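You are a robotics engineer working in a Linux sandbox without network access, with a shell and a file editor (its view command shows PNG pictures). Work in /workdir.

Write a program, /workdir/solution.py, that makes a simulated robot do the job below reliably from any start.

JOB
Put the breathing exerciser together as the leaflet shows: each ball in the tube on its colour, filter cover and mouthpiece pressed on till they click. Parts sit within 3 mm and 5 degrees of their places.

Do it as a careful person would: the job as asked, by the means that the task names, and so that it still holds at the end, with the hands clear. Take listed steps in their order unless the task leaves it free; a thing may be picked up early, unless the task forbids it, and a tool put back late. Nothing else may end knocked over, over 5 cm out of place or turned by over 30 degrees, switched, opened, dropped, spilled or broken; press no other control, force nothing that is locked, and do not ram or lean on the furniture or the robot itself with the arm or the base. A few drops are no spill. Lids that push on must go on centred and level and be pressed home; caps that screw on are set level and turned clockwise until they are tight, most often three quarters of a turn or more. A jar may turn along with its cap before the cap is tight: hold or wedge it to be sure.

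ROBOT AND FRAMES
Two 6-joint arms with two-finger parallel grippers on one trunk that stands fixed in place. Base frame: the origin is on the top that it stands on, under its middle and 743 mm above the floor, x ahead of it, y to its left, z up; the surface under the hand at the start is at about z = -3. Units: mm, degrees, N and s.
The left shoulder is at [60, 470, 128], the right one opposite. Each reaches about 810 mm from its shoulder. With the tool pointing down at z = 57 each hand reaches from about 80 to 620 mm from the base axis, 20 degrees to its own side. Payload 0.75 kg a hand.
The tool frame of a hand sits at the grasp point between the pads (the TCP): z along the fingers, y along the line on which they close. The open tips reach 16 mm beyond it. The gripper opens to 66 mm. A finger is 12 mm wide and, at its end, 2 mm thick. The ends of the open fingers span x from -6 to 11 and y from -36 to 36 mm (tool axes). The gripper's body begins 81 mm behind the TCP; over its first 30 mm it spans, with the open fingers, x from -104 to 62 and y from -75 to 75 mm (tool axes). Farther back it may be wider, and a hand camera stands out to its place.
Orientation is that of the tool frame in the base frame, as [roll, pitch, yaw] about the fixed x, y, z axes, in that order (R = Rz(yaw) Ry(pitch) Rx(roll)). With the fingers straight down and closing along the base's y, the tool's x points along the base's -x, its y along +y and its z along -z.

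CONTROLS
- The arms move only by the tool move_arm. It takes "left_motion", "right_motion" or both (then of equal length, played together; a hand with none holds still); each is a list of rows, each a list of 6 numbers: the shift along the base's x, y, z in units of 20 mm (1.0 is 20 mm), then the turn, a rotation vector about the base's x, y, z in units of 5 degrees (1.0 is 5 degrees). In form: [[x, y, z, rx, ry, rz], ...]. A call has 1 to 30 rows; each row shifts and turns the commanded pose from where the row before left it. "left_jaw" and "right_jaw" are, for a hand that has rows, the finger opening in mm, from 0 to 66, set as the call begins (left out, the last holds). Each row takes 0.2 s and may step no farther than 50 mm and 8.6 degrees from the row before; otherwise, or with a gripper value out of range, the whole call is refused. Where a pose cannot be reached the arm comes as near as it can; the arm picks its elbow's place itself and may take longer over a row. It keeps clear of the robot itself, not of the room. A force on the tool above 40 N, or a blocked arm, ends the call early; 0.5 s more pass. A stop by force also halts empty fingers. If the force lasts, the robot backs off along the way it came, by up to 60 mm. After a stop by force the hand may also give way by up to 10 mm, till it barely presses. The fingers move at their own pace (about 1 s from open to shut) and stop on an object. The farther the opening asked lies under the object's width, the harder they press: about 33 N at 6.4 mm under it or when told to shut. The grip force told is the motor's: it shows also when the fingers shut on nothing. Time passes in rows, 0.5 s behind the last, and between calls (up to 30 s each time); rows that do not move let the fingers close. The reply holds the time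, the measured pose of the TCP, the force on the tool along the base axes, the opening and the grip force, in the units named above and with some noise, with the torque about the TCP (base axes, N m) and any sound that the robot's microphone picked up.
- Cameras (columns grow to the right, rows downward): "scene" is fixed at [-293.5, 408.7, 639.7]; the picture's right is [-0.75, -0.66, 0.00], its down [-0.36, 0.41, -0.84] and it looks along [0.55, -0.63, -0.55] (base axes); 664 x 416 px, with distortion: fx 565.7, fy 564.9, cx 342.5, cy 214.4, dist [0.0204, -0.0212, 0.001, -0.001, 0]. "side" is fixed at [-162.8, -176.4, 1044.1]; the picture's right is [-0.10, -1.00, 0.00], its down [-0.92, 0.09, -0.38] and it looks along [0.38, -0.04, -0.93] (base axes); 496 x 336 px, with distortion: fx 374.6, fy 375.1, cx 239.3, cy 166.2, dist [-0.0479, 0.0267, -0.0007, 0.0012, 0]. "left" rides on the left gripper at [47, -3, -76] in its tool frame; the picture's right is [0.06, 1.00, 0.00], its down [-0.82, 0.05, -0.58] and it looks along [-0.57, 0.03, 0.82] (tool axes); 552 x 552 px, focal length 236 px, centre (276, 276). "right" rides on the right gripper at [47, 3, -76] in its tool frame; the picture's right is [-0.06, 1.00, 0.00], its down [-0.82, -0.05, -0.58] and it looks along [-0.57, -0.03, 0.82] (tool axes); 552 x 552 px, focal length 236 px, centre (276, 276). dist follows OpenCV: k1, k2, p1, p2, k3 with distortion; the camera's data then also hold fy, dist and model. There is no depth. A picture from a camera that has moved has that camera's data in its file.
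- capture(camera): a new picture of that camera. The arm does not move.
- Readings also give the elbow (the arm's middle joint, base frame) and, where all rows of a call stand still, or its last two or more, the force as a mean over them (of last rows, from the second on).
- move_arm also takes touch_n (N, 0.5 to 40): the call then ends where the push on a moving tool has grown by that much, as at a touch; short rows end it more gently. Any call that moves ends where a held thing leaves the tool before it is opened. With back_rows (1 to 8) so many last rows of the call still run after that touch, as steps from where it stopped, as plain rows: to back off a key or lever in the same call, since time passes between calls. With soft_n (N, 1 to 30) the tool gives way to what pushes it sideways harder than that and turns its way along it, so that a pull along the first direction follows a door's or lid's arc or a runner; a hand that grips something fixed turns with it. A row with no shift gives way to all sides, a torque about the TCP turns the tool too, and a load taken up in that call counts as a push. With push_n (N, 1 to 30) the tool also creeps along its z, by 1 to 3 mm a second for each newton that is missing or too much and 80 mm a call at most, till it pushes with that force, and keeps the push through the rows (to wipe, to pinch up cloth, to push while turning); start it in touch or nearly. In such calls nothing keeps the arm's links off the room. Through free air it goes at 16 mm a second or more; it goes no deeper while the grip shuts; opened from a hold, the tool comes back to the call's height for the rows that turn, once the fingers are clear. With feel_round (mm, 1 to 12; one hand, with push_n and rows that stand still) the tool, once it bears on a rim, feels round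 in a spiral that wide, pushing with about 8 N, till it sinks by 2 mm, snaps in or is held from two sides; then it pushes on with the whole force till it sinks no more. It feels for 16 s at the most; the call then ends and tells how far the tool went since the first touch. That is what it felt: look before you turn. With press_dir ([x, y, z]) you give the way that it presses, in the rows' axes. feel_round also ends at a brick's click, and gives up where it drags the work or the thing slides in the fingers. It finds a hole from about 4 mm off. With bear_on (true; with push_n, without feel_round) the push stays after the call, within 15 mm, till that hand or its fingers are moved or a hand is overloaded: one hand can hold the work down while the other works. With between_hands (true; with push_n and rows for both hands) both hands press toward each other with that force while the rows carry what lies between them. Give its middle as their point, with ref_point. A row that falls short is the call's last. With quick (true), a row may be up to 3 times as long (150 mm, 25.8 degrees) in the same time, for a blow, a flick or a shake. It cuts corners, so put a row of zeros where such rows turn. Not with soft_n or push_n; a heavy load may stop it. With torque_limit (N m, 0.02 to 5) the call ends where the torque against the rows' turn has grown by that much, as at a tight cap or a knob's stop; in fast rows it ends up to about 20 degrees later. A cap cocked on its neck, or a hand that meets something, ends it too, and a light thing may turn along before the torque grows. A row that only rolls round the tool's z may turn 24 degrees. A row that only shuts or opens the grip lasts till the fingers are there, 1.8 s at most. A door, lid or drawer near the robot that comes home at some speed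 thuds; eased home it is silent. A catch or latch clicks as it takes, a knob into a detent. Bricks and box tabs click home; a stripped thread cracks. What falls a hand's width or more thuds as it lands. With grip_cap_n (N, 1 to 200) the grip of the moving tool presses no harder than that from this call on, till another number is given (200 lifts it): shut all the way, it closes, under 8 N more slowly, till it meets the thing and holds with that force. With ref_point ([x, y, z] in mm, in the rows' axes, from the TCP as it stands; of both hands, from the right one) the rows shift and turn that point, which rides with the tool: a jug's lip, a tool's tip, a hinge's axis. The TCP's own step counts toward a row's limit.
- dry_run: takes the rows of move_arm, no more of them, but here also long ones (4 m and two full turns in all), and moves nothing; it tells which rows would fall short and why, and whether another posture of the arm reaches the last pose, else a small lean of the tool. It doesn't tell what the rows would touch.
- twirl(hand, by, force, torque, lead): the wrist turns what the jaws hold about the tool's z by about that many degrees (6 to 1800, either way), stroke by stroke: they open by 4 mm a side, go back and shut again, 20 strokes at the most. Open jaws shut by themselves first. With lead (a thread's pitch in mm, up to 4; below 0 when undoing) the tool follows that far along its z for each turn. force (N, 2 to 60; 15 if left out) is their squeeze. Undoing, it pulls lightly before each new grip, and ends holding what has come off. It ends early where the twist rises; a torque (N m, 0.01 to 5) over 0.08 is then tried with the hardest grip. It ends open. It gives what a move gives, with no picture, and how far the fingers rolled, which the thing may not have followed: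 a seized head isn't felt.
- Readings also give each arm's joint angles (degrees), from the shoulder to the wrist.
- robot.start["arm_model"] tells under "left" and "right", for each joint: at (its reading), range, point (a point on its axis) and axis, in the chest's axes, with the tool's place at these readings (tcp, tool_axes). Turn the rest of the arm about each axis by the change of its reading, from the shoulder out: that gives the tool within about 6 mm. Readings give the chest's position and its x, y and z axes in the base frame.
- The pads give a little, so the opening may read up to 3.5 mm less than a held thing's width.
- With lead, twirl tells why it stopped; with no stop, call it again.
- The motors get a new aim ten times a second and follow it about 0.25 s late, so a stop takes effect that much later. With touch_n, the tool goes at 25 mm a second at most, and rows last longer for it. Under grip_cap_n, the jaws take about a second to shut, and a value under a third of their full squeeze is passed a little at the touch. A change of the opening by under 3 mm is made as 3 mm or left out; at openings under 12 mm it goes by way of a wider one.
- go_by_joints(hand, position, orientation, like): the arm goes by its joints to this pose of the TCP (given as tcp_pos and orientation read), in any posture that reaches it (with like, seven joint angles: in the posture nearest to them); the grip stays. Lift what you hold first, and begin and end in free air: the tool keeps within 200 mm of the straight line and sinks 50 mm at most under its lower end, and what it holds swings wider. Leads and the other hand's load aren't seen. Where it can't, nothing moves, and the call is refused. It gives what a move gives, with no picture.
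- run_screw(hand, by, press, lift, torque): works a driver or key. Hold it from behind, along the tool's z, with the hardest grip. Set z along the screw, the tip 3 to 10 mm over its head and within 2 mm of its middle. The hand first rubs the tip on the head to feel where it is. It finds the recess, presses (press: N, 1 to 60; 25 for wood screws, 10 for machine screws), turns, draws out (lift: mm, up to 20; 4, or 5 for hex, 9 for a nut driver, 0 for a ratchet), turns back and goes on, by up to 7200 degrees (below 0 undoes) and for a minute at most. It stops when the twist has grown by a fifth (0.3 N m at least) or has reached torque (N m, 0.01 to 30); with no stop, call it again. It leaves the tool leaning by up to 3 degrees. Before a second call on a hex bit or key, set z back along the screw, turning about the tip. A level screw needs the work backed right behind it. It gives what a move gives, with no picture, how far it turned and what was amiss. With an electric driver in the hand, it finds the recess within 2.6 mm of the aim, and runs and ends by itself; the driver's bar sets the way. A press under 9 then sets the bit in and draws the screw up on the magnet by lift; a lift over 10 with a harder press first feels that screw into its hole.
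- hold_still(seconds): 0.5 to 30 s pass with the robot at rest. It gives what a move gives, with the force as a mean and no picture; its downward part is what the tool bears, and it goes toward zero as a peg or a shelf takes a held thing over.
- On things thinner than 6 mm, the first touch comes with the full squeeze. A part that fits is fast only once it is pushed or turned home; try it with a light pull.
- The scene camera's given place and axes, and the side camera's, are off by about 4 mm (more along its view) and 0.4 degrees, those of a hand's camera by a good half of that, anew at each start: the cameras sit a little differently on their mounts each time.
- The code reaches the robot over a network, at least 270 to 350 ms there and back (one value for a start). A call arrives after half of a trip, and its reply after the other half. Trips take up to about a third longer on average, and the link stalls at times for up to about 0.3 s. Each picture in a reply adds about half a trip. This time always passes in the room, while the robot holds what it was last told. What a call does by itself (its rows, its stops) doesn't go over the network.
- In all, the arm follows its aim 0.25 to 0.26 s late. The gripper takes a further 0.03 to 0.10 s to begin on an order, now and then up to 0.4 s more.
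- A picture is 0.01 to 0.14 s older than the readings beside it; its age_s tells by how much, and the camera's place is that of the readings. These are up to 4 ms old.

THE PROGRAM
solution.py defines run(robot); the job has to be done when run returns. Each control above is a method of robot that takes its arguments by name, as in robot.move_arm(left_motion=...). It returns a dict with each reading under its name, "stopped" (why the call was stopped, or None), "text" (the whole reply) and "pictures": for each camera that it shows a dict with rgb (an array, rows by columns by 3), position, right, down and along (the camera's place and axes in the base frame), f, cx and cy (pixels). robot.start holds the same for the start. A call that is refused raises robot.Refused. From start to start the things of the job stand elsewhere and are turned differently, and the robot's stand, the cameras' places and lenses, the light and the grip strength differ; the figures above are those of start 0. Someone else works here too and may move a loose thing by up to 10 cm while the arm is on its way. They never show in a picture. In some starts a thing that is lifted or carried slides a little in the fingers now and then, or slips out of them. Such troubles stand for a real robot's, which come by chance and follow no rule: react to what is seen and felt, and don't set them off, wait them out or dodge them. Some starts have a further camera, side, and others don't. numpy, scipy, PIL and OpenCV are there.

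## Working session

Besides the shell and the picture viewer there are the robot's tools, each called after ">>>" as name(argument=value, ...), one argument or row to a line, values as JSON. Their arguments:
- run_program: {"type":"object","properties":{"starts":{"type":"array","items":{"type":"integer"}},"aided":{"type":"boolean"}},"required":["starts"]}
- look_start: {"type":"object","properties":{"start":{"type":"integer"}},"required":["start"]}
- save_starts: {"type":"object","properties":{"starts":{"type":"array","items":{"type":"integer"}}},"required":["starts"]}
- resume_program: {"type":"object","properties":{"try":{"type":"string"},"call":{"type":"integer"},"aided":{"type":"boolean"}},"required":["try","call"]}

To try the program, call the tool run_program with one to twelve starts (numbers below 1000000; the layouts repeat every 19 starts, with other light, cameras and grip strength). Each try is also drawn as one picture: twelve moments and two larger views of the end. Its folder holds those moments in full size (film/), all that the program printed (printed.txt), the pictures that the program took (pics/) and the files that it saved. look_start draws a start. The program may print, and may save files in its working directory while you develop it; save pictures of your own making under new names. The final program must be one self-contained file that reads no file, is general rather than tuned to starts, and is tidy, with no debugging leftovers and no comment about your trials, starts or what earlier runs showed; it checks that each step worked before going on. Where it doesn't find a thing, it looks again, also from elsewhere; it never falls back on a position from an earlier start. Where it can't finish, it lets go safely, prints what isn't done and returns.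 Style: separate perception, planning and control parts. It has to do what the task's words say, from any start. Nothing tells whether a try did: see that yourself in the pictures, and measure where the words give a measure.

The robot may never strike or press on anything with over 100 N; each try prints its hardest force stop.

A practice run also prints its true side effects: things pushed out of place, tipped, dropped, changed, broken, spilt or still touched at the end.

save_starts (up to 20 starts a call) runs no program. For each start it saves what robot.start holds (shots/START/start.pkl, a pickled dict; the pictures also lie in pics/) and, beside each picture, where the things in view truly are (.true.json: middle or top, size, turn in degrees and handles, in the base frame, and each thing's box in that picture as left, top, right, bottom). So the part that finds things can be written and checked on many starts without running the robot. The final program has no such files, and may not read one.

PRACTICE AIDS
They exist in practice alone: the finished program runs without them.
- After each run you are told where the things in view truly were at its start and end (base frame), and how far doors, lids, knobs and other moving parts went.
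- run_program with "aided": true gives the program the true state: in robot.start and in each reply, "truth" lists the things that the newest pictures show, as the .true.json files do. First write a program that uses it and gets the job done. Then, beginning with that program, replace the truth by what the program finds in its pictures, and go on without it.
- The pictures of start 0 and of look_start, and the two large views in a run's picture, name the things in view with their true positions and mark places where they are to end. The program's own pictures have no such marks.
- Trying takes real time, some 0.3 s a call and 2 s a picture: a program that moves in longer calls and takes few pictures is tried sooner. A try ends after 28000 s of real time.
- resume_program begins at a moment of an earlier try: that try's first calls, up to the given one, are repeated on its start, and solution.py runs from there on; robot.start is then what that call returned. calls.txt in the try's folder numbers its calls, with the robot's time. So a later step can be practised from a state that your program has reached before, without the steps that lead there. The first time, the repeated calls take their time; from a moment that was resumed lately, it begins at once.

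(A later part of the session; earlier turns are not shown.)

```bash
cd /workdir; python3 -c "
import numpy,scipy,cv2,PIL;print(numpy.__version__,scipy.__version__,cv2.__version__,PIL.__version__)
import pkgutil;print([m.name for m in pkgutil.iter_modules() if 'site-packages' in str(getattr(m.module_finder,'path',''))])
import json,glob,pickle
for s in range(20):
    th={}
    for f in glob.glob(f'shots/{s}/pics/*.true.json'):
        for t in json.load(open(f))['things']:
            th[(t['name'],tuple(t['centre']))]=t
    d=pickle.load(open(f'shots/{s}/start.pkl','rb'))
    print('START',s,d['left_tcp_pos'],d['right_tcp_pos'],{c:(p['rgb'].shape[:2],p['position'].tolist(),p['f']) for c,p in d['pictures'].items()})
    for k in sorted(th):
        t=th[k];print('   ',t['name'],t['centre'],t['size'],t['yaw'],t['tilt'],{a:b for a,b in t.items() if a not in ('name','centre','size','yaw','tilt','box','foot_top_z')} or '')
"
```

```text
2.3.5 1.16.1 4.12.0 12.3.0
['OpenGL', 'PIL', 'absl', 'etils', 'fsspec', 'glfw', 'importlib_resources', 'mujoco', 'numpy', 'scipy', 'typing_extensions', 'zipp']
START 0 [287.8, 12.1, 207.3] [326.8, -360.0, 301.2] {'scene': ((416, 664), [-293.5, 408.7, 639.7], 565.7), 'right': ((552, 552), [279.9, -356.6, 376.1], 236.5), 'left': ((552, 552), [242.0, 8.7, 283.5], 236.5), 'side': ((336, 496), [-162.8, -176.4, 1044.1], 374.6)}
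    clear tube [210.0, 105.0, 47.0] [28.0, 28.0, 100.0] -156.0 0 
    clear tube [313.0, 77.0, 47.0] [28.0, 28.0, 100.0] -33.0 0 
    clear tube [381.0, -153.0, 11.0] [28.0, 28.0, 100.0] 2.0 90 
    drying board [404.0, 19.0, 8.0] [200.0, 130.0, 22.0] -102.0 0 
    exerciser base [132.0, -222.0, 10.0] [220.0, 90.0, 26.0] 131.0 0 
    exerciser leaflet [544.0, -262.0, 129.0] [420.0, 193.0, 265.0] -102.0 0 
    filter [274.0, -82.0, 9.0] [24.0, 24.0, 24.0] -135.0 0 
    filter cover [304.0, -381.0, 19.0] [40.0, 40.0, 44.0] 62.0 0 
    green ball [501.0, 13.0, 7.0] [20.0, 20.0, 20.0] -59.0 0 
    mouthpiece [341.0, -196.0, 10.0] [29.0, 29.0, 50.0] 35.0 93 
    red ball [331.0, -147.0, 7.0] [20.0, 20.0, 20.0] -120.0 41 
    top bridge [219.0, -582.0, 8.0] [132.0, 38.0, 22.0] -84.0 0 
    yellow ball [182.0, -21.0, 7.0] [20.0, 20.0, 20.0] 43.0 0 
START 1 [342.8, 79.2, 238.1] [287.9, -205.8, 313.8] {'scene': ((416, 664), [740.5, 596.6, 599.2], 517.7), 'right': ((552, 552), [241.2, -202.1, 388.8], 236.5), 'left': ((552, 552), [297.5, 76.4, 314.0], 236.5), 'side': ((336, 496), [35.8, -48.8, 1019.7], 368.4)}
    clear tube [230.0, 262.0, 48.0] [28.0, 28.0, 100.0] 172.0 0 
    clear tube [254.0, 370.0, 48.0] [28.0, 28.0, 100.0] -140.0 0 
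    clear tube [306.0, 283.0, 48.0] [28.0, 28.0, 100.0] -60.0 0 
    drying board [471.0, 295.0, 9.0] [200.0, 130.0, 22.0] -93.0 0 
    exerciser base [254.0, -63.0, 11.0] [220.0, 90.0, 26.0] -19.0 0 
    exerciser leaflet [657.0, 36.0, 130.0] [420.0, 193.0, 265.0] -93.0 0 
    filter [390.0, -223.0, 10.0] [24.0, 24.0, 24.0] 136.0 0 
    filter cover [256.0, -257.0, 20.0] [40.0, 40.0, 44.0] 135.0 0 
    green ball [410.0, 14.0, 8.0] [20.0, 20.0, 20.0] 54.0 0 
    mouthpiece [317.0, -362.0, 11.0] [29.0, 29.0, 50.0] 61.0 93 
    red ball [232.0, 156.0, 8.0] [20.0, 20.0, 20.0] -46.0 0 
    top bridge [466.0, -92.0, 9.0] [132.0, 38.0, 22.0] -145.0 0 
    yellow ball [372.0, 71.0, 8.0] [20.0, 20.0, 20.0] 158.0 0 
START 2 [341.2, 86.3, 205.2] [366.3, -197.4, 205.6] {'scene': ((416, 664), [73.6, 704.5, 1156.0], 565.7), 'right': ((552, 552), [320.1, -194.2, 281.0], 236.5), 'left': ((552, 552), [295.6, 83.1, 281.3], 236.5), 'side': ((336, 496), [-28.1, 28.5, 1402.0], 431.2)}
    clear tube [237.0, 34.0, 43.0] [28.0, 28.0, 100.0] -87.0 0 
    clear tube [338.0, 198.0, 43.0] [28.0, 28.0, 100.0] -110.0 0 
    clear tube [466.0, 0.0, 43.0] [28.0, 28.0, 100.0] 154.0 0 
    drying board [450.0, 179.0, 4.0] [200.0, 130.0, 22.0] -87.0 0 
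    exerciser base [301.0, -96.0, 6.0] [220.0, 90.0, 26.0] 13.0 0 
    exerciser leaflet [667.0, -64.0, 126.0] [420.0, 193.0, 265.0] -86.0 0 
    filter [526.0, -312.0, 5.0] [24.0, 24.0, 24.0] -144.0 0 
    filter cover [380.0, -272.0, 15.0] [40.0, 40.0, 44.0] 7.0 0 
    green ball [360.0, 50.0, 3.0] [20.0, 20.0, 20.0] -119.0 0 
    mouthpiece [593.0, -333.0, 7.0] [29.0, 29.0, 50.0] 119.0 93 
    red ball [360.0, 348.0, 3.0] [20.0, 20.0, 20.0] 20.0 0 
    top bridge [311.0, -469.0, 4.0] [132.0, 38.0, 22.0] -40.0 0 
    yellow ball [614.0, 270.0, 3.0] [20.0, 20.0, 20.0] 97.0 0 
START 3 [351.1, 29.7, 209.7] [374.5, -301.1, 242.3] {'scene': ((416, 664), [-227.0, 452.0, 829.0], 565.7), 'right': ((552, 552), [328.0, -297.6, 317.5], 236.5), 'left': ((552, 552), [305.4, 26.4, 285.9], 236.5), 'side': ((336, 496), [8.1, -156.0, 1452.5], 431.2)}
    clear tube [176.0, 138.0, 48.0] [28.0, 28.0, 100.0] -87.0 0 
    clear tube [305.0, 342.0, 48.0] [28.0, 28.0, 100.0] -98.0 0 
    clear tube [364.0, 42.0, 48.0] [28.0, 28.0, 100.0] -97.0 0 
    drying board [384.0, 177.0, 9.0] [200.0, 130.0, 22.0] -92.0 0 
    exerciser base [227.0, -155.0, 11.0] [220.0, 90.0, 26.0] -37.0 0 
    exerciser leaflet [570.0, -73.0, 131.0] [420.0, 193.0, 265.0] -91.0 0 
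    filter [366.0, -342.0, 10.0] [24.0, 24.0, 24.0] -45.0 0 
    filter cover [297.0, -357.0, 20.0] [40.0, 40.0, 44.0] -88.0 0 
    green ball [382.0, 236.0, 16.0] [20.0, 20.0, 20.0] 68.0 0 
    mouthpiece [99.0, -302.0, 12.0] [29.0, 29.0, 50.0] -31.0 93 
    red ball [433.0, -36.0, 8.0] [20.0, 20.0, 20.0] -69.0 0 
    top bridge [446.0, -418.0, 9.0] [132.0, 38.0, 22.0] 93.0 0 
    yellow ball [289.0, 221.0, 8.0] [20.0, 20.0, 20.0] -5.0 0 
START 4 [376.1, 180.0, 209.1] [331.2, -119.5, 233.3] {'scene': ((416, 664), [754.3, 327.8, 842.7], 476.4), 'right': ((552, 552), [284.5, -115.9, 308.4], 236.5), 'left': ((552, 552), [330.5, 177.1, 285.5], 236.5), 'side': ((336, 496), [-15.5, -300.5, 1363.7], 431.2)}
    clear tube [274.0, 14.0, 48.0] [28.0, 28.0, 100.0] 1.0 0 
    clear tube [371.0, 93.0, 48.0] [28.0, 28.0, 100.0] -68.0 0 
    clear tube [502.0, -73.0, 48.0] [28.0, 28.0, 100.0] -23.0 0 
    drying board [491.0, 176.0, 9.0] [200.0, 130.0, 22.0] -95.0 0 
    exerciser base [385.0, -65.0, 11.0] [220.0, 90.0, 26.0] -96.0 0 
    exerciser leaflet [667.0, -90.0, 130.0] [420.0, 193.0, 265.0] -95.0 0 
    filter [460.0, -144.0, 10.0] [24.0, 24.0, 24.0] -123.0 0 
    filter cover [331.0, -275.0, 20.0] [40.0, 40.0, 44.0] -90.0 0 
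    green ball [636.0, 152.0, 8.0] [20.0, 20.0, 20.0] 46.0 0 
    mouthpiece [222.0, -145.0, 11.0] [29.0, 29.0, 50.0] -169.0 93 
    red ball [531.0, 5.0, 8.0] [20.0, 20.0, 20.0] 149.0 0 
    top bridge [522.0, -450.0, 9.0] [132.0, 38.0, 22.0] 58.0 0 
    yellow ball [370.0, 179.0, 8.0] [20.0, 20.0, 20.0] 155.0 0 
START 5 [346.6, 279.0, 227.6] [343.8, -80.0, 233.4] {'scene': ((416, 664), [-290.5, -399.7, 744.9], 534.9), 'right': ((552, 552), [296.9, -76.2, 308.4], 236.5), 'left': ((552, 552), [300.9, 276.0, 303.6], 236.5), 'side': ((336, 496), [44.4, 192.2, 1054.4], 376.1)}
    clear tube [314.0, 293.0, 44.0] [28.0, 28.0, 100.0] 29.0 0 
    clear tube [485.0, 321.0, 52.0] [28.0, 28.0, 100.0] -151.0 0 
    clear tube [496.0, 403.0, 52.0] [28.0, 28.0, 100.0] 123.0 0 
    drying board [432.0, 339.0, 5.0] [200.0, 130.0, 22.0] -98.0 0 
    exerciser base [240.0, 79.0, 7.0] [220.0, 90.0, 26.0] -140.0 0 
    exerciser leaflet [588.0, 44.0, 126.0] [420.0, 193.0, 265.0] -95.0 0 
    filter [427.0, 2.0, 6.0] [24.0, 24.0, 24.0] 48.0 0 
    filter cover [373.0, -127.0, 16.0] [40.0, 40.0, 44.0] 174.0 0 
    green ball [459.0, 176.0, 4.0] [20.0, 20.0, 20.0] -55.0 0 
    mouthpiece [176.0, -259.0, 7.0] [29.0, 29.0, 50.0] -89.0 93 
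    red ball [257.0, 314.0, 4.0] [20.0, 20.0, 20.0] 53.0 0 
    top bridge [299.0, -255.0, 5.0] [132.0, 38.0, 22.0] -116.0 0 
    yellow ball [407.0, 89.0, 4.0] [20.0, 20.0, 20.0] 105.0 0 
START 6 [331.9, 117.0, 208.2] [332.7, -116.9, 233.4] {'scene': ((416, 664), [537.4, 577.2, 947.9], 368.5), 'right': ((552, 552), [286.0, -113.3, 308.5], 236.5), 'left': ((552, 552), [286.3, 114.1, 284.1], 236.5), 'side': ((336, 496), [-160.4, -32.4, 1426.0], 431.2)}
    clear tube [263.0, 181.0, 46.0] [28.0, 28.0, 100.0] -86.0 0 
    clear tube [472.0, 401.0, 10.0] [28.0, 28.0, 100.0] -9.0 90 
    clear tube [629.0, 272.0, 46.0] [28.0, 28.0, 100.0] 72.0 0 
    drying board [474.0, 235.0, 7.0] [200.0, 130.0, 22.0] -98.0 0 
    exerciser base [446.0, 5.0, 9.0] [220.0, 90.0, 26.0] 64.0 0 
    exerciser leaflet [634.0, -42.0, 129.0] [420.0, 193.0, 265.0] -98.0 0 
    filter [192.0, -403.0, 8.0] [24.0, 24.0, 24.0] 84.0 0 
    filter cover [381.0, -297.0, 18.0] [40.0, 40.0, 44.0] 159.0 0 
    green ball [414.0, 166.0, 14.0] [20.0, 20.0, 20.0] 116.0 0 
    mouthpiece [290.0, -177.0, 9.0] [29.0, 29.0, 50.0] -59.0 93 
    red ball [282.0, 355.0, 6.0] [20.0, 20.0, 20.0] -49.0 0 
    top bridge [485.0, -329.0, 7.0] [132.0, 38.0, 22.0] 100.0 0 
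    yellow ball [292.0, 91.0, 6.0] [20.0, 20.0, 20.0] 135.0 0 
START 7 [336.9, 104.7, 256.3] [370.6, -190.5, 209.5] {'scene': ((416, 664), [487.9, -488.0, 1419.4], 565.7), 'right': ((552, 552), [324.0, -187.1, 284.7], 236.5), 'left': ((552, 552), [291.3, 101.6, 332.5], 236.5), 'side': ((336, 496), [44.6, -621.2, 954.3], 304.2)}
    clear tube [254.0, 230.0, 55.0] [28.0, 28.0, 100.0] -81.0 0 
    clear tube [368.0, -25.0, 47.0] [28.0, 28.0, 100.0] -60.0 0 
    clear tube [431.0, 295.0, 47.0] [28.0, 28.0, 100.0] -130.0 0 
    drying board [256.0, 233.0, 8.0] [200.0, 130.0, 22.0] -83.0 0 
    exerciser base [218.0, -42.0, 10.0] [220.0, 90.0, 26.0] -168.0 0 
    exerciser leaflet [564.0, 0.0, 129.0] [420.0, 193.0, 265.0] -79.0 0 
    filter [345.0, -242.0, 9.0] [24.0, 24.0, 24.0] -35.0 0 
    filter cover [474.0, -297.0, 19.0] [40.0, 40.0, 44.0] 105.0 0 
    green ball [346.0, 49.0, 7.0] [20.0, 20.0, 20.0] 27.0 0 
    mouthpiece [448.0, -227.0, 10.0] [29.0, 29.0, 50.0] -97.0 93 
    red ball [501.0, 326.0, 7.0] [20.0, 20.0, 20.0] 18.0 0 
    top bridge [234.0, -460.0, 8.0] [132.0, 38.0, 22.0] -3.0 0 
    yellow ball [368.0, 106.0, 7.0] [20.0, 20.0, 20.0] 176.0 0 
START 8 [381.4, 167.1, 208.9] [262.9, -117.3, 208.9] {'scene': ((416, 664), [-181.1, 601.3, 640.7], 525.6), 'right': ((552, 552), [216.0, -113.6, 284.1], 236.5), 'left': ((552, 552), [336.3, 164.1, 285.3], 236.5), 'side': ((336, 496), [-228.3, -127.5, 1333.4], 431.2)}
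    clear tube [397.0, -16.0, 47.0] [28.0, 28.0, 100.0] -11.0 0 
    clear tube [407.0, 268.0, 55.0] [28.0, 28.0, 100.0] -42.0 0 
    clear tube [425.0, 34.0, 10.0] [28.0, 28.0, 100.0] -180.0 90 
    drying board [443.0, 185.0, 8.0] [200.0, 130.0, 22.0] -92.0 0 
    exerciser base [245.0, -44.0, 10.0] [220.0, 90.0, 26.0] 83.0 0 
    exerciser leaflet [626.0, -25.0, 129.0] [420.0, 193.0, 265.0] -91.0 0 
    filter [445.0, -256.0, 9.0] [24.0, 24.0, 24.0] -123.0 0 
    filter cover [580.0, -287.0, 19.0] [40.0, 40.0, 44.0] 140.0 0 
    green ball [403.0, 322.0, 7.0] [20.0, 20.0, 20.0] 66.0 0 
    mouthpiece [389.0, -68.0, 10.0] [29.0, 29.0, 50.0] -174.0 93 
    pot of basil [636.0, 494.0, 122.0] [160.0, 160.0, 250.0] -79.0 0 
    red ball [172.0, 251.0, 7.0] [20.0, 20.0, 20.0] 53.0 0 
    top bridge [194.0, -348.0, 8.0] [132.0, 38.0, 22.0] 103.0 0 
    yellow ball [365.0, -184.0, 7.0] [20.0, 20.0, 20.0] -15.0 0 
START 9 [380.2, 171.0, 211.9] [271.4, -98.4, 270.2] {'scene': ((416, 664), [-197.2, 490.4, 590.4], 486.0), 'right': ((552, 552), [224.7, -95.1, 345.2], 236.5), 'left': ((552, 552), [334.6, 167.9, 288.2], 236.5), 'side': ((336, 496), [255.0, 231.1, 960.5], 431.2)}
    clear tube [88.0, 199.0, 50.0] [28.0, 28.0, 100.0] 151.0 0 
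    clear tube [119.0, 30.0, 50.0] [28.0, 28.0, 100.0] -66.0 0 
    clear tube [193.0, 178.0, 50.0] [28.0, 28.0, 100.0] -179.0 0 
    drying board [362.0, 284.0, 11.0] [200.0, 130.0, 22.0] -85.0 0 
    exerciser base [358.0, -60.0, 13.0] [220.0, 90.0, 26.0] -163.0 0 
    exerciser leaflet [581.0, 51.0, 132.0] [420.0, 193.0, 265.0] -85.0 0 
    filter [360.0, 110.0, 12.0] [24.0, 24.0, 24.0] -59.0 0 
    filter cover [320.0, -198.0, 22.0] [40.0, 40.0, 44.0] 86.0 0 
    green ball [250.0, 31.0, 10.0] [20.0, 20.0, 20.0] -95.0 0 
    mouthpiece [391.0, -161.0, 13.0] [29.0, 29.0, 50.0] -142.0 93 
    red ball [303.0, 138.0, 10.0] [20.0, 20.0, 20.0] 176.0 0 
    top bridge [483.0, -312.0, 11.0] [132.0, 38.0, 22.0] 71.0 0 
    yellow ball [165.0, -48.0, 10.0] [20.0, 20.0, 20.0] -46.0 0 
START 10 [330.9, 120.3, 202.2] [302.7, -181.8, 247.4] {'scene': ((416, 664), [503.0, 747.7, 606.9], 468.9), 'right': ((552, 552), [255.5, -178.3, 322.2], 236.5), 'left': ((552, 552), [285.2, 117.2, 278.0], 236.5), 'side': ((336, 496), [-44.0, -340.6, 1354.5], 431.2)}
    clear tube [223.0, 205.0, 41.0] [28.0, 28.0, 100.0] 114.0 0 
    clear tube [334.0, 27.0, 5.0] [28.0, 28.0, 100.0] -177.0 90 
    clear tube [463.0, 363.0, 41.0] [28.0, 28.0, 100.0] 112.0 0 
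    drying board [398.0, 188.0, 2.0] [200.0, 130.0, 22.0] -88.0 0 
    exerciser base [278.0, -96.0, 4.0] [220.0, 90.0, 26.0] -88.0 0 
    exerciser leaflet [599.0, -68.0, 124.0] [420.0, 193.0, 265.0] -89.0 0 
    filter [471.0, -341.0, 3.0] [24.0, 24.0, 24.0] 140.0 0 
    filter cover [376.0, -310.0, 13.0] [40.0, 40.0, 44.0] -41.0 0 
    green ball [482.0, 259.0, 1.0] [20.0, 20.0, 20.0] -180.0 0 
    mouthpiece [454.0, -273.0, 4.0] [29.0, 29.0, 50.0] 162.0 93 
    red ball [276.0, 336.0, 1.0] [20.0, 20.0, 20.0] 128.0 0 
    top bridge [223.0, -391.0, 2.0] [132.0, 38.0, 22.0] -180.0 0 
    yellow ball [410.0, -14.0, 1.0] [20.0, 20.0, 20.0] -44.0 0 
START 11 [340.5, 89.5, 200.6] [280.1, -216.3, 304.2] {'scene': ((416, 664), [-334.3, 345.9, 845.0], 565.7), 'right': ((552, 552), [232.8, -212.7, 379.4], 236.5), 'left': ((552, 552), [294.9, 86.4, 276.9], 236.5), 'side': ((336, 496), [402.3, -179.1, 1058.4], 345.8)}
    clear tube [157.0, 53.0, 40.0] [28.0, 28.0, 100.0] -116.0 0 
    clear tube [288.0, 380.0, 40.0] [28.0, 28.0, 100.0] -34.0 0 
    clear tube [435.0, 308.0, 4.0] [28.0, 28.0, 100.0] 104.0 90 
    drying board [310.0, 228.0, 1.0] [200.0, 130.0, 22.0] -76.0 0 
    exerciser base [272.0, -34.0, 3.0] [220.0, 90.0, 26.0] -75.0 0 
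    exerciser leaflet [544.0, 22.0, 123.0] [420.0, 193.0, 265.0] -80.0 0 
    filter [411.0, 11.0, 2.0] [24.0, 24.0, 24.0] -79.0 0 
    filter cover [398.0, -95.0, 12.0] [40.0, 40.0, 44.0] 64.0 0 
    green ball [79.0, 88.0, 0.0] [20.0, 20.0, 20.0] -170.0 0 
    mouthpiece [336.0, -344.0, 4.0] [29.0, 29.0, 50.0] 141.0 93 
    red ball [228.0, 139.0, 0.0] [20.0, 20.0, 20.0] -160.0 0 
    top bridge [265.0, -202.0, 1.0] [132.0, 38.0, 22.0] 9.0 0 
    yellow ball [142.0, -129.0, 0.0] [20.0, 20.0, 20.0] 134.0 0 
START 12 [323.0, 141.6, 212.4] [312.0, -164.7, 285.2] {'scene': ((416, 664), [-396.3, 435.2, 665.1], 565.7), 'right': ((552, 552), [264.8, -161.0, 360.3], 236.5), 'left': ((552, 552), [276.9, 138.9, 288.4], 236.5), 'side': ((336, 496), [13.3, 103.0, 1425.2], 431.2)}
    clear tube [225.0, 84.0, 50.0] [28.0, 28.0, 100.0] -59.0 0 
    clear tube [261.0, 168.0, 50.0] [28.0, 28.0, 100.0] 77.0 0 
    clear tube [298.0, 422.0, 50.0] [28.0, 28.0, 100.0] 59.0 0 
    drying board [355.0, 250.0, 11.0] [200.0, 130.0, 22.0] -76.0 0 
    exerciser base [222.0, -45.0, 13.0] [220.0, 90.0, 26.0] -148.0 0 
    exerciser leaflet [595.0, -48.0, 132.0] [420.0, 193.0, 265.0] -76.0 0 
    filter [448.0, -103.0, 12.0] [24.0, 24.0, 24.0] -28.0 0 
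    filter cover [296.0, -355.0, 22.0] [40.0, 40.0, 44.0] 22.0 0 
    green ball [439.0, -12.0, 10.0] [20.0, 20.0, 20.0] 140.0 0 
    mouthpiece [441.0, -383.0, 13.0] [29.0, 29.0, 50.0] -161.0 93 
    red ball [234.0, 284.0, 10.0] [20.0, 20.0, 20.0] 105.0 0 
    top bridge [351.0, -148.0, 11.0] [132.0, 38.0, 22.0] -152.0 0 
    yellow ball [465.0, 212.0, 10.0] [20.0, 20.0, 20.0] 83.0 0 
START 13 [340.7, 88.0, 210.4] [303.4, -180.2, 274.8] {'scene': ((416, 664), [-307.5, 537.0, 651.7], 565.7), 'right': ((552, 552), [256.6, -176.7, 349.8], 236.5), 'left': ((552, 552), [295.3, 85.0, 286.7], 236.5), 'side': ((336, 496), [-153.4, -86.1, 1439.7], 431.2)}
    clear tube [240.0, 85.0, 49.0] [28.0, 28.0, 100.0] -26.0 0 
    clear tube [386.0, 41.0, 12.0] [28.0, 28.0, 100.0] 165.0 90 
    clear tube [451.0, 27.0, 49.0] [28.0, 28.0, 100.0] 44.0 0 
    drying board [440.0, 199.0, 10.0] [200.0, 130.0, 22.0] -85.0 0 
    exerciser base [258.0, -107.0, 12.0] [220.0, 90.0, 26.0] 149.0 0 
    exerciser leaflet [655.0, -59.0, 131.0] [420.0, 193.0, 265.0] -87.0 0 
    filter [446.0, -331.0, 11.0] [24.0, 24.0, 24.0] 102.0 0 
    filter cover [457.0, -114.0, 21.0] [40.0, 40.0, 44.0] -99.0 0 
    green ball [340.0, 153.0, 9.0] [20.0, 20.0, 20.0] 124.0 0 
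    mouthpiece [389.0, -480.0, 12.0] [29.0, 29.0, 50.0] 158.0 93 
    red ball [520.0, 342.0, 9.0] [20.0, 20.0, 20.0] 111.0 0 
    top bridge [419.0, -285.0, 10.0] [132.0, 38.0, 22.0] 5.0 0 
    yellow ball [505.0, 63.0, 9.0] [20.0, 20.0, 20.0] 71.0 0 
START 14 [336.6, 104.3, 226.1] [304.9, -177.7, 244.5] {'scene': ((416, 664), [-296.4, -664.2, 647.5], 549.5), 'right': ((552, 552), [258.0, -174.1, 319.5], 236.5), 'left': ((552, 552), [290.9, 101.1, 302.1], 236.5), 'side': ((336, 496), [53.0, -117.2, 1088.9], 315.3)}
    clear tube [358.0, 338.0, 42.0] [28.0, 28.0, 100.0] 108.0 0 
    clear tube [370.0, -57.0, 42.0] [28.0, 28.0, 100.0] 125.0 0 
    clear tube [424.0, 349.0, 42.0] [28.0, 28.0, 100.0] 29.0 0 
    drying board [423.0, 165.0, 3.0] [200.0, 130.0, 22.0] -94.0 0 
    exerciser base [177.0, -57.0, 5.0] [220.0, 90.0, 26.0] -172.0 0 
    exerciser leaflet [609.0, -84.0, 125.0] [420.0, 193.0, 265.0] -94.0 0 
    filter [440.0, -80.0, 4.0] [24.0, 24.0, 24.0] -152.0 0 
    filter cover [312.0, -215.0, 14.0] [40.0, 40.0, 44.0] -7.0 0 
    green ball [418.0, 6.0, 2.0] [20.0, 20.0, 20.0] -57.0 0 
    mouthpiece [340.0, -501.0, 6.0] [29.0, 29.0, 50.0] -3.0 93 
    red ball [562.0, 198.0, 2.0] [20.0, 20.0, 20.0] 2.0 0 
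    top bridge [352.0, -371.0, 3.0] [132.0, 38.0, 22.0] -8.0 0 
    yellow ball [224.0, 228.0, 2.0] [20.0, 20.0, 20.0] -34.0 0 
START 15 [347.1, 60.0, 204.2] [330.5, -255.6, 281.5] {'scene': ((416, 664), [-137.2, -566.7, 868.2], 472.0), 'right': ((552, 552), [283.9, -252.1, 356.5], 236.5), 'left': ((552, 552), [301.8, 56.8, 280.5], 236.5), 'side': ((336, 496), [35.6, -14.0, 1061.3], 353.6)}
    clear tube [237.0, 110.0, 44.0] [28.0, 28.0, 100.0] -49.0 0 
    clear tube [399.0, 267.0, 44.0] [28.0, 28.0, 100.0] -82.0 0 
    clear tube [545.0, 157.0, 44.0] [28.0, 28.0, 100.0] 61.0 0 
    drying board [411.0, 114.0, 5.0] [200.0, 130.0, 22.0] -88.0 0 
    exerciser base [217.0, -51.0, 7.0] [220.0, 90.0, 26.0] -149.0 0 
    exerciser leaflet [617.0, -130.0, 126.0] [420.0, 193.0, 265.0] -88.0 0 
    filter [369.0, -122.0, 6.0] [24.0, 24.0, 24.0] -153.0 0 
    filter cover [113.0, -290.0, 16.0] [40.0, 40.0, 44.0] -152.0 0 
    green ball [539.0, 209.0, 4.0] [20.0, 20.0, 20.0] -34.0 0 
    mouthpiece [268.0, -203.0, 7.0] [29.0, 29.0, 50.0] 87.0 93 
    red ball [366.0, -228.0, 4.0] [20.0, 20.0, 20.0] -22.0 0 
    top bridge [379.0, -439.0, 5.0] [132.0, 38.0, 22.0] -113.0 0 
    yellow ball [423.0, -21.0, 4.0] [20.0, 20.0, 20.0] 159.0 0 
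START 16 [306.6, 174.5, 235.9] [272.3, -93.8, 206.1] {'scene': ((416, 664), [-400.8, -424.9, 645.2], 565.7), 'right': ((552, 552), [225.3, -90.2, 281.1], 236.5), 'left': ((552, 552), [261.1, 171.4, 311.9], 236.5), 'side': ((336, 496), [-15.3, 12.9, 1088.0], 425.9)}
    clear tube [298.0, 281.0, 45.0] [28.0, 28.0, 100.0] -49.0 0 
    clear tube [355.0, 280.0, 45.0] [28.0, 28.0, 100.0] 122.0 0 
    clear tube [539.0, 403.0, 9.0] [28.0, 28.0, 100.0] 166.0 90 
    drying board [494.0, 251.0, 6.0] [200.0, 130.0, 22.0] -104.0 0 
    exerciser base [254.0, 40.0, 8.0] [220.0, 90.0, 26.0] -180.0 0 
    exerciser leaflet [646.0, 60.0, 128.0] [420.0, 193.0, 265.0] -103.0 0 
    filter [262.0, -229.0, 7.0] [24.0, 24.0, 24.0] -48.0 0 
    filter cover [106.0, -55.0, 17.0] [40.0, 40.0, 44.0] 31.0 0 
    green ball [342.0, 162.0, 5.0] [20.0, 20.0, 20.0] 12.0 0 
    mouthpiece [347.0, -110.0, 8.0] [29.0, 29.0, 50.0] -118.0 93 
    red ball [491.0, 96.0, 5.0] [20.0, 20.0, 20.0] 0.0 0 
    top bridge [270.0, -342.0, 6.0] [132.0, 38.0, 22.0] 135.0 0 
    yellow ball [378.0, 119.0, 5.0] [20.0, 20.0, 20.0] 121.0 0 
START 17 [351.5, 28.8, 203.1] [319.8, -269.2, 284.4] {'scene': ((416, 664), [-12.3, -900.2, 691.9], 565.7), 'right': ((552, 552), [273.3, -265.4, 359.5], 236.5), 'left': ((552, 552), [306.0, 25.3, 278.8], 236.5), 'side': ((336, 496), [-1.2, 66.5, 1030.7], 431.2)}
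    clear tube [174.0, -42.0, 42.0] [28.0, 28.0, 100.0] -8.0 0 
    clear tube [331.0, -120.0, 42.0] [28.0, 28.0, 100.0] -177.0 0 
    clear tube [393.0, 76.0, 50.0] [28.0, 28.0, 100.0] 161.0 0 
    drying board [371.0, 147.0, 3.0] [200.0, 130.0, 22.0] -78.0 0 
    exerciser base [212.0, -194.0, 5.0] [220.0, 90.0, 26.0] -101.0 0 
    exerciser leaflet [596.0, -117.0, 124.0] [420.0, 193.0, 265.0] -87.0 0 
    filter [385.0, -103.0, 4.0] [24.0, 24.0, 24.0] -27.0 0 
    filter cover [215.0, -389.0, 14.0] [40.0, 40.0, 44.0] -10.0 0 
    green ball [340.0, -61.0, 2.0] [20.0, 20.0, 20.0] 11.0 0 
    mouthpiece [376.0, -319.0, 5.0] [29.0, 29.0, 50.0] 113.0 93 
    red ball [535.0, 154.0, 2.0] [20.0, 20.0, 20.0] -112.0 0 
    top bridge [443.0, -445.0, 3.0] [132.0, 38.0, 22.0] 50.0 0 
    yellow ball [454.0, -221.0, 2.0] [20.0, 20.0, 20.0] -84.0 0 
START 18 [394.5, 233.0, 207.7] [346.5, -62.3, 206.1] {'scene': ((416, 664), [639.8, -619.1, 712.0], 451.4), 'right': ((552, 552), [299.8, -58.6, 280.9], 236.5), 'left': ((552, 552), [349.0, 230.2, 284.0], 236.5), 'side': ((336, 496), [-39.6, 219.0, 1383.9], 431.2)}
    clear tube [232.0, 314.0, 45.0] [28.0, 28.0, 100.0] 107.0 0 
    clear tube [354.0, 418.0, 45.0] [28.0, 28.0, 100.0] 158.0 0 
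    clear tube [604.0, 320.0, 45.0] [28.0, 28.0, 100.0] -15.0 0 
    drying board [408.0, 247.0, 6.0] [200.0, 130.0, 22.0] -88.0 0 
    exerciser base [187.0, -12.0, 8.0] [220.0, 90.0, 26.0] -131.0 0 
    exerciser leaflet [642.0, 16.0, 128.0] [420.0, 193.0, 265.0] -87.0 0 
    filter [343.0, 48.0, 7.0] [24.0, 24.0, 24.0] 116.0 0 
    filter cover [359.0, -11.0, 17.0] [40.0, 40.0, 44.0] 53.0 0 
    green ball [537.0, 285.0, 5.0] [20.0, 20.0, 20.0] -46.0 0 
    mouthpiece [376.0, -220.0, 9.0] [29.0, 29.0, 50.0] 167.0 93 
    pot of basil [619.0, 556.0, 120.0] [160.0, 160.0, 250.0] -75.0 0 
    red ball [472.0, -3.0, 5.0] [20.0, 20.0, 20.0] -58.0 0 
    top bridge [521.0, -309.0, 6.0] [132.0, 38.0, 22.0] 37.0 0 
    yellow ball [376.0, 282.0, 13.0] [20.0, 20.0, 20.0] -59.0 0 
START 19 [288.1, -8.2, 202.6] [287.5, -304.2, 291.7] {'scene': ((416, 664), [322.3, -1334.7, 835.4], 565.7), 'right': ((552, 552), [240.5, -301.1, 366.3], 236.5), 'left': ((552, 552), [242.2, -11.8, 278.6], 236.5), 'side': ((336, 496), [-78.2, -462.9, 1045.3], 328.1)}
    clear tube [210.0, 105.0, 42.0] [28.0, 28.0, 100.0] -156.0 0 
    clear tube [313.0, 77.0, 42.0] [28.0, 28.0, 100.0] -33.0 0 
    clear tube [381.0, -153.0, 6.0] [28.0, 28.0, 100.0] 3.0 90 
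    drying board [404.0, 19.0, 3.0] [200.0, 130.0, 22.0] -102.0 0 
    exerciser base [132.0, -222.0, 5.0] [220.0, 90.0, 26.0] 131.0 0 
    exerciser leaflet [544.0, -262.0, 125.0] [420.0, 193.0, 265.0] -102.0 0 
    filter [274.0, -82.0, 4.0] [24.0, 24.0, 24.0] -135.0 0 
    filter cover [304.0, -381.0, 14.0] [40.0, 40.0, 44.0] 62.0 0 
    green ball [501.0, 13.0, 2.0] [20.0, 20.0, 20.0] -59.0 0 
    mouthpiece [341.0, -196.0, 5.0] [29.0, 29.0, 50.0] 35.0 93 
    red ball [332.0, -147.0, 2.0] [20.0, 20.0, 20.0] -120.0 41 
    top bridge [219.0, -582.0, 3.0] [132.0, 38.0, 22.0] -84.0 0 
    yellow ball [182.0, -21.0, 2.0] [20.0, 20.0, 20.0] 44.0 0 
```

```bash
cd /workdir; mkdir -p tmp; python3 -c "
from PIL import Image
for name,cam,cols in (('side','side',4),('scene','scene',3)):
  for part in range(2):
    ims=[Image.open(f'shots/{s}/pics/000_{cam}.png') for s in range(part*12,min(20,part*12+12))]
    w,h=ims[0].size
    M=Image.new('RGB',(w*cols,h*((len(ims)+cols-1)//cols)))
    for i,im in enumerate(ims): M.paste(im,((i%cols)*w,(i//cols)*h))
    M.save(f'tmp/{name}{part}.png')
"
```

```text
(no output)
```

View /workdir/tmp/side0.png

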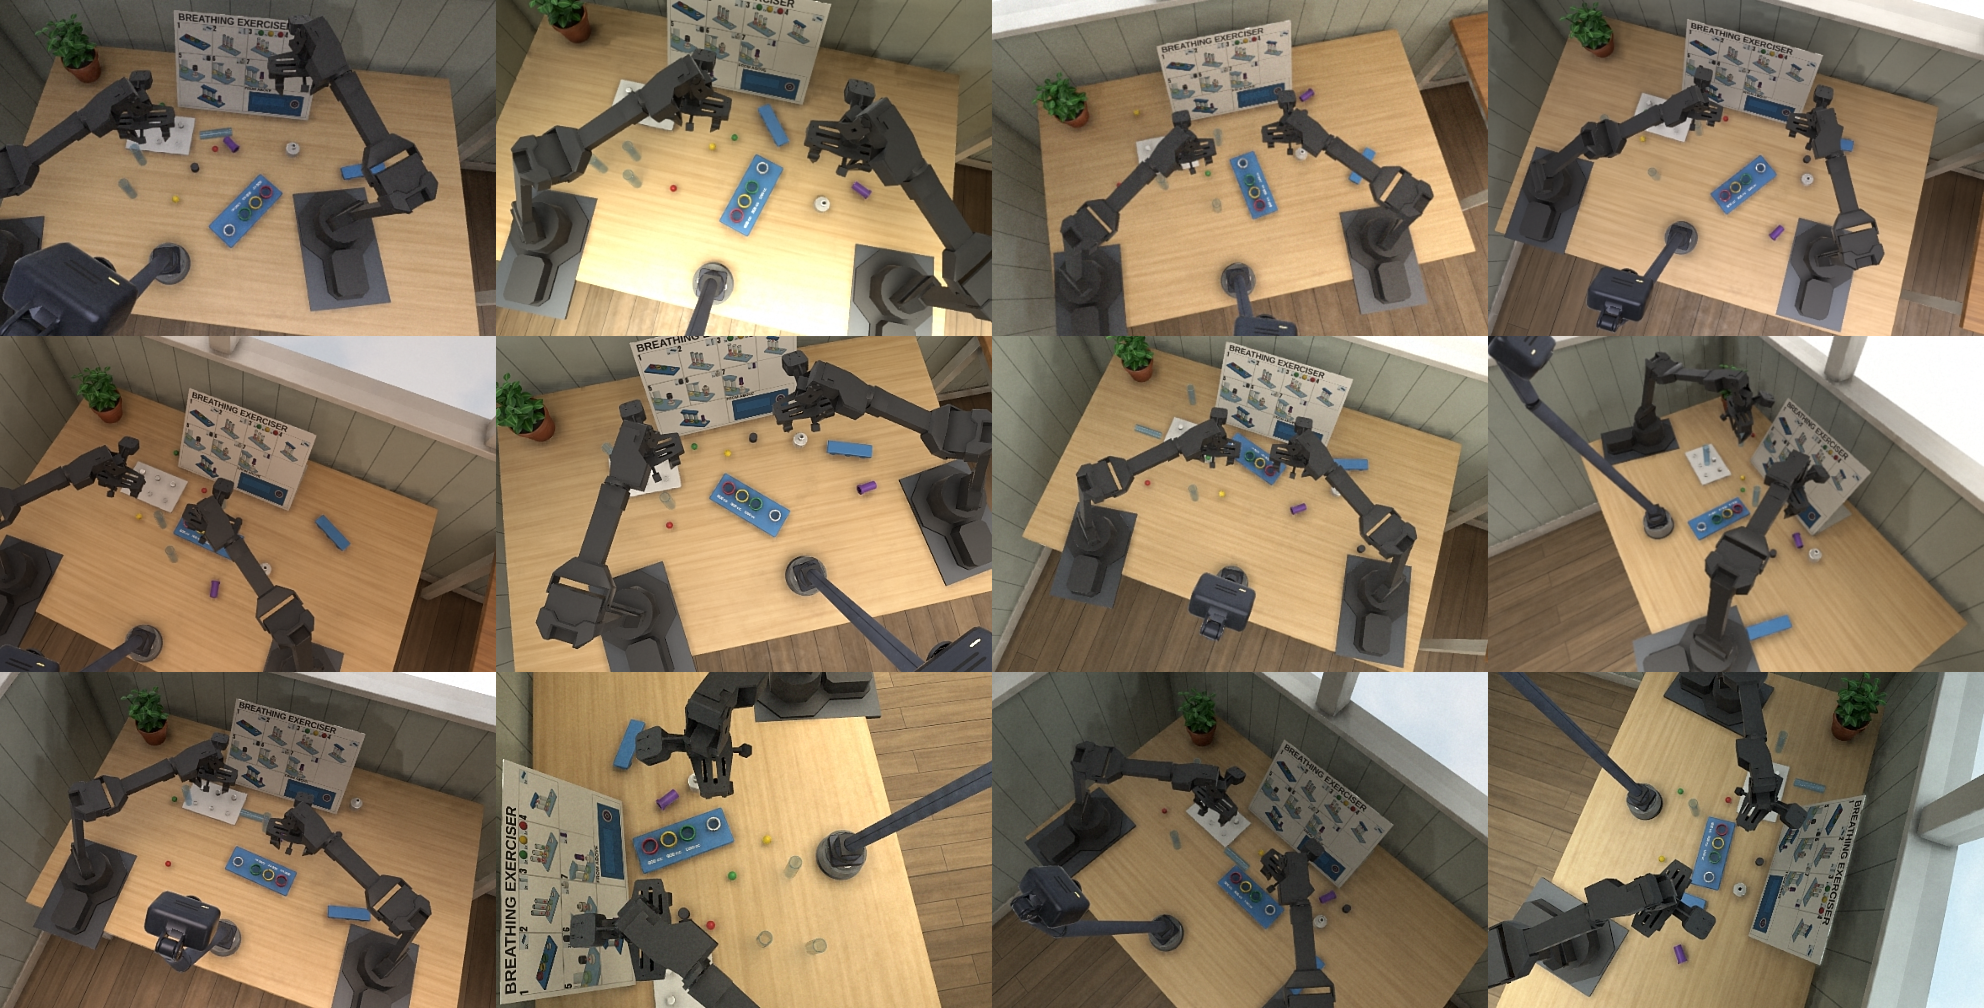

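View /workdir/tmp/scene0.png

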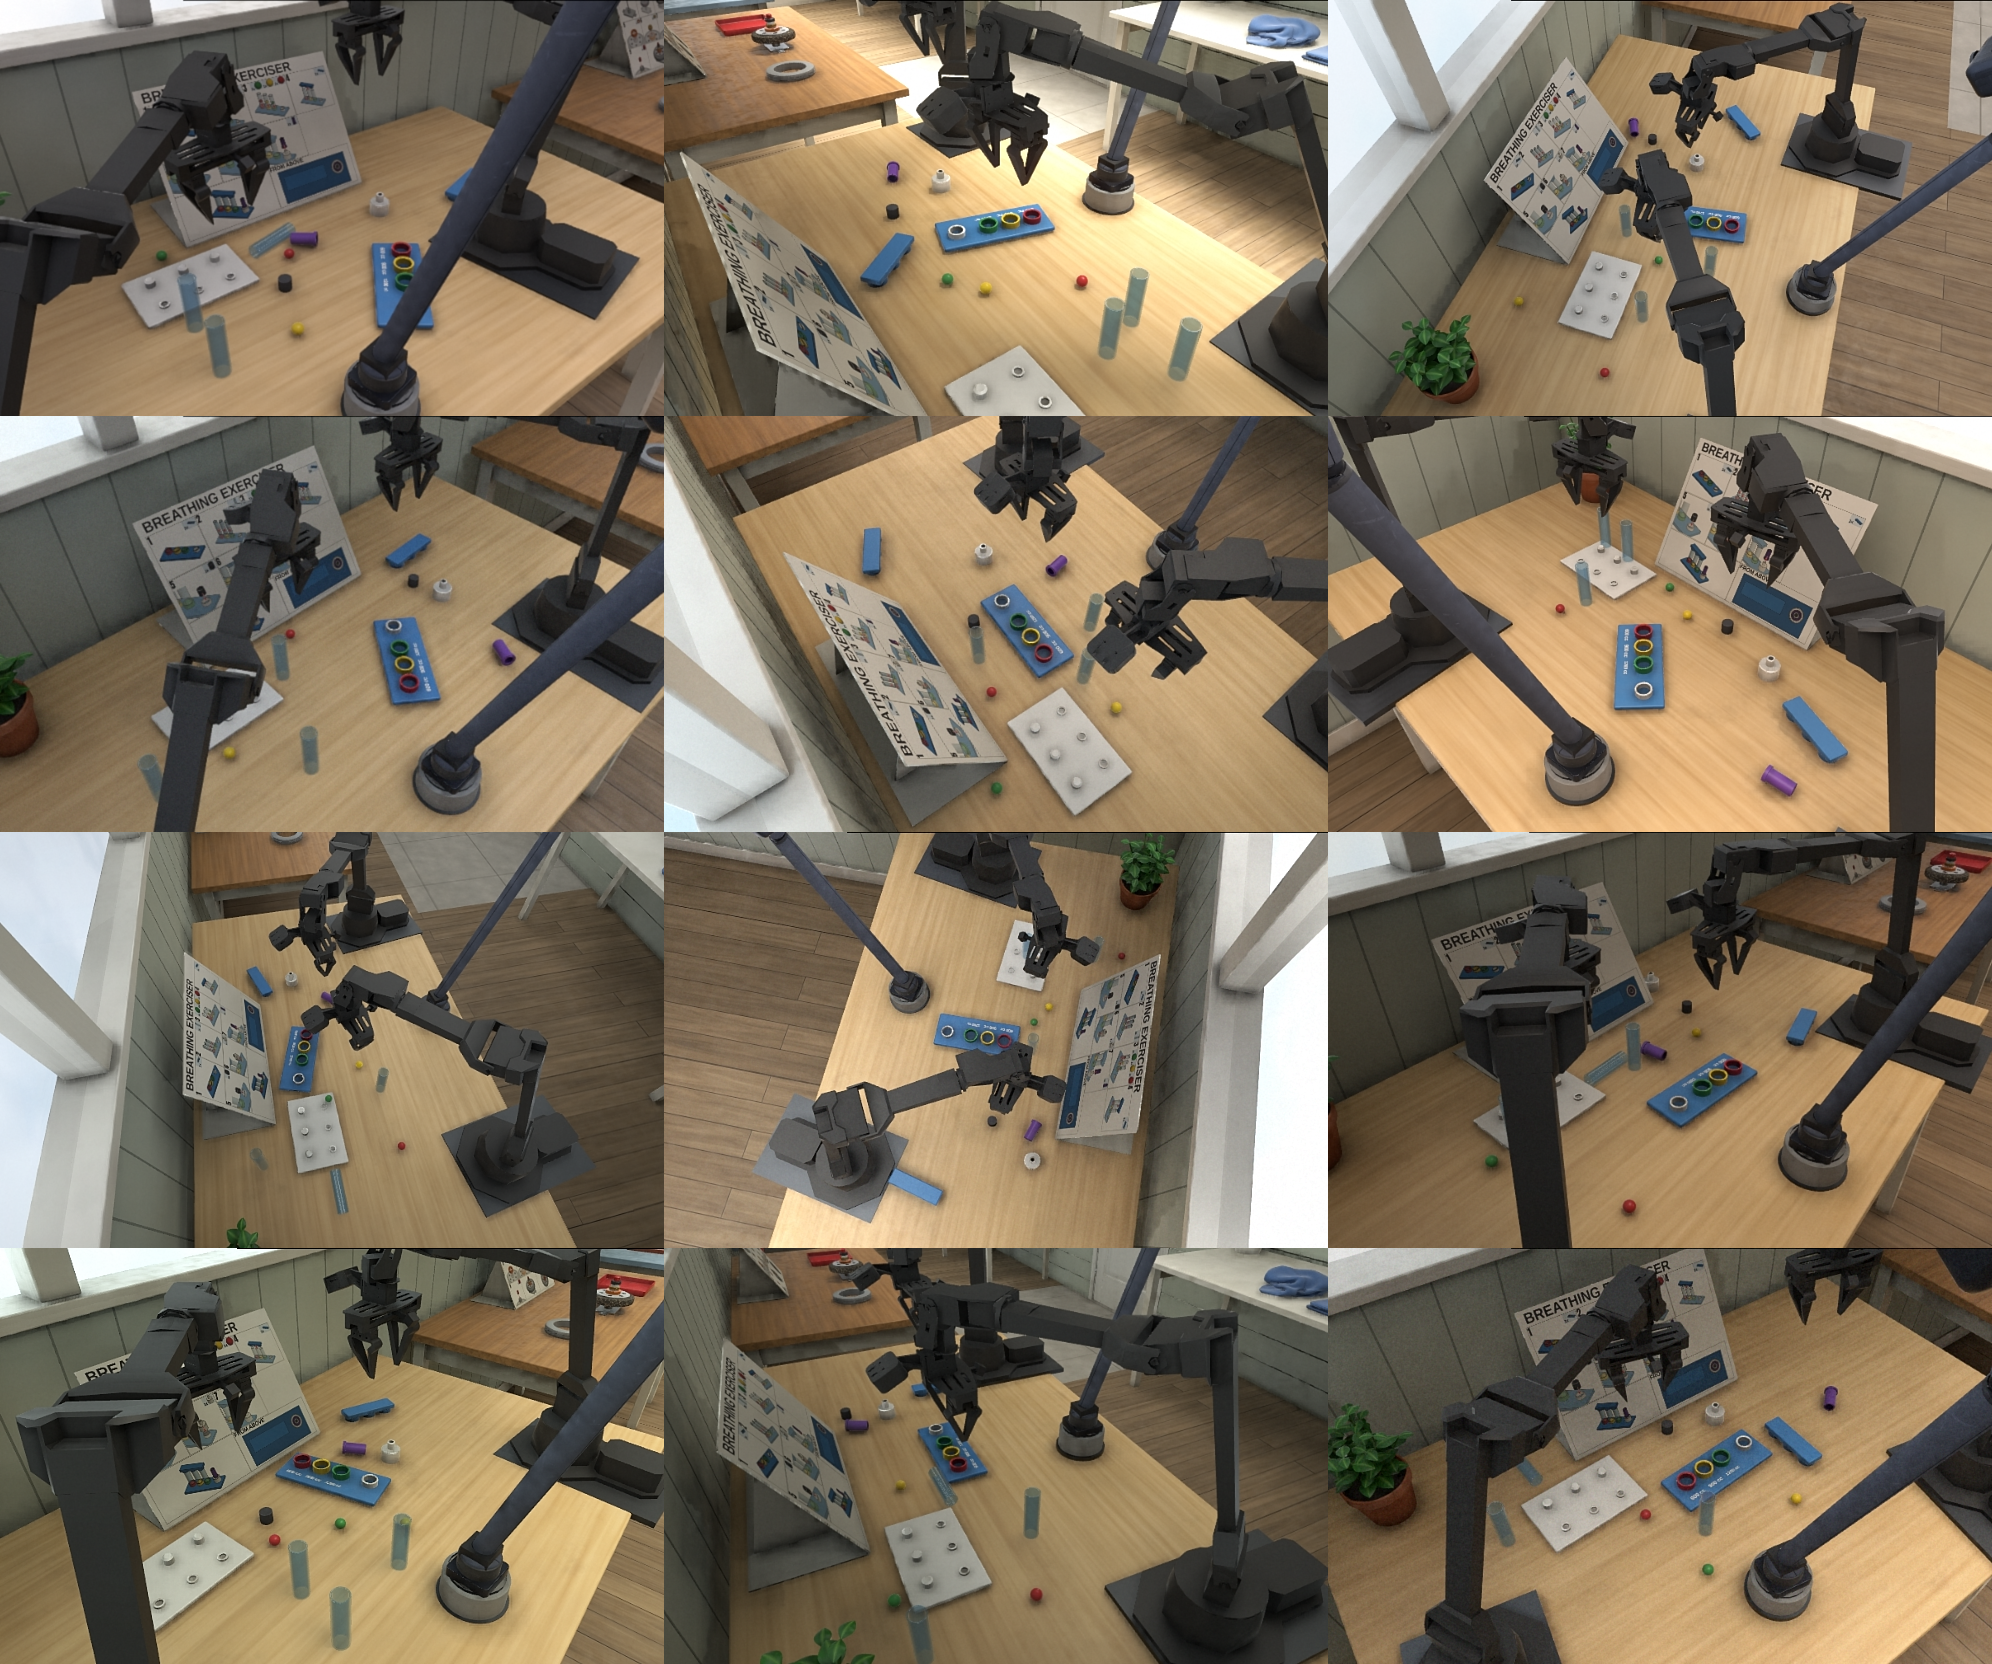

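```bash
cd /workdir; mkdir -p exp; cat > solution.py <<'EOF'
import numpy as np, pickle, time
from scipy.spatial.transform import Rotation as Rot
LOG=[]
def pose(r,h):
    return np.array(r[h+'_tcp_pos'],float), Rot.from_euler('xyz',r[h+'_orientation'],degrees=True).as_matrix()
def run(robot):
    print([a for a in dir(robot) if not a.startswith('_')])
    r=robot.start
    print(r.get('truth'))
    def mv(**k):
        t=time.time()
        r=robot.move_arm(**k); print(k.keys(), round(time.time()-t,2), list(r['pictures'])); print(r['text']); LOG.append(r); return r
    r=mv(left_motion=[[0,1.5,0.3,0,0,0]]*10)
    print({k:v for k,v in r.items() if k not in('pictures','text','truth')})
    r=mv(left_motion=[[0,0,0,0,0,0]]*2)
    r=mv(left_motion=[[0,0,0,0,0,0]]*2)
    r=mv(right_motion=[[0.2,0.6,-0.5,0,-0.6,0]]*10)
    t=time.time()
    r=robot.capture(camera='right'); print(time.time()-t, r.keys(), r['text']); LOG.append(r)
    for dy,dz in ((5,3),(-10,0),(0,-5),(10,0)):
        r=mv(right_motion=[[0.45 if dy==5 else -0.1 if dz<0 else 0,dy/10,dz/10,0,0,0]]*10)
        r=robot.capture(camera='right'); LOG.append(r)
    for i in range(6):
        r=mv(right_motion=[[-0.05,0,0,0,0,0]])
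    r=robot.dry_run(right_motion=[[20,0,0,0,0,0]]); print(r)
    r=robot.hold_still(seconds=1); print(r['text'])
    pickle.dump(LOG,open('log.pkl','wb'))
EOF
```

```text
(no output)
```

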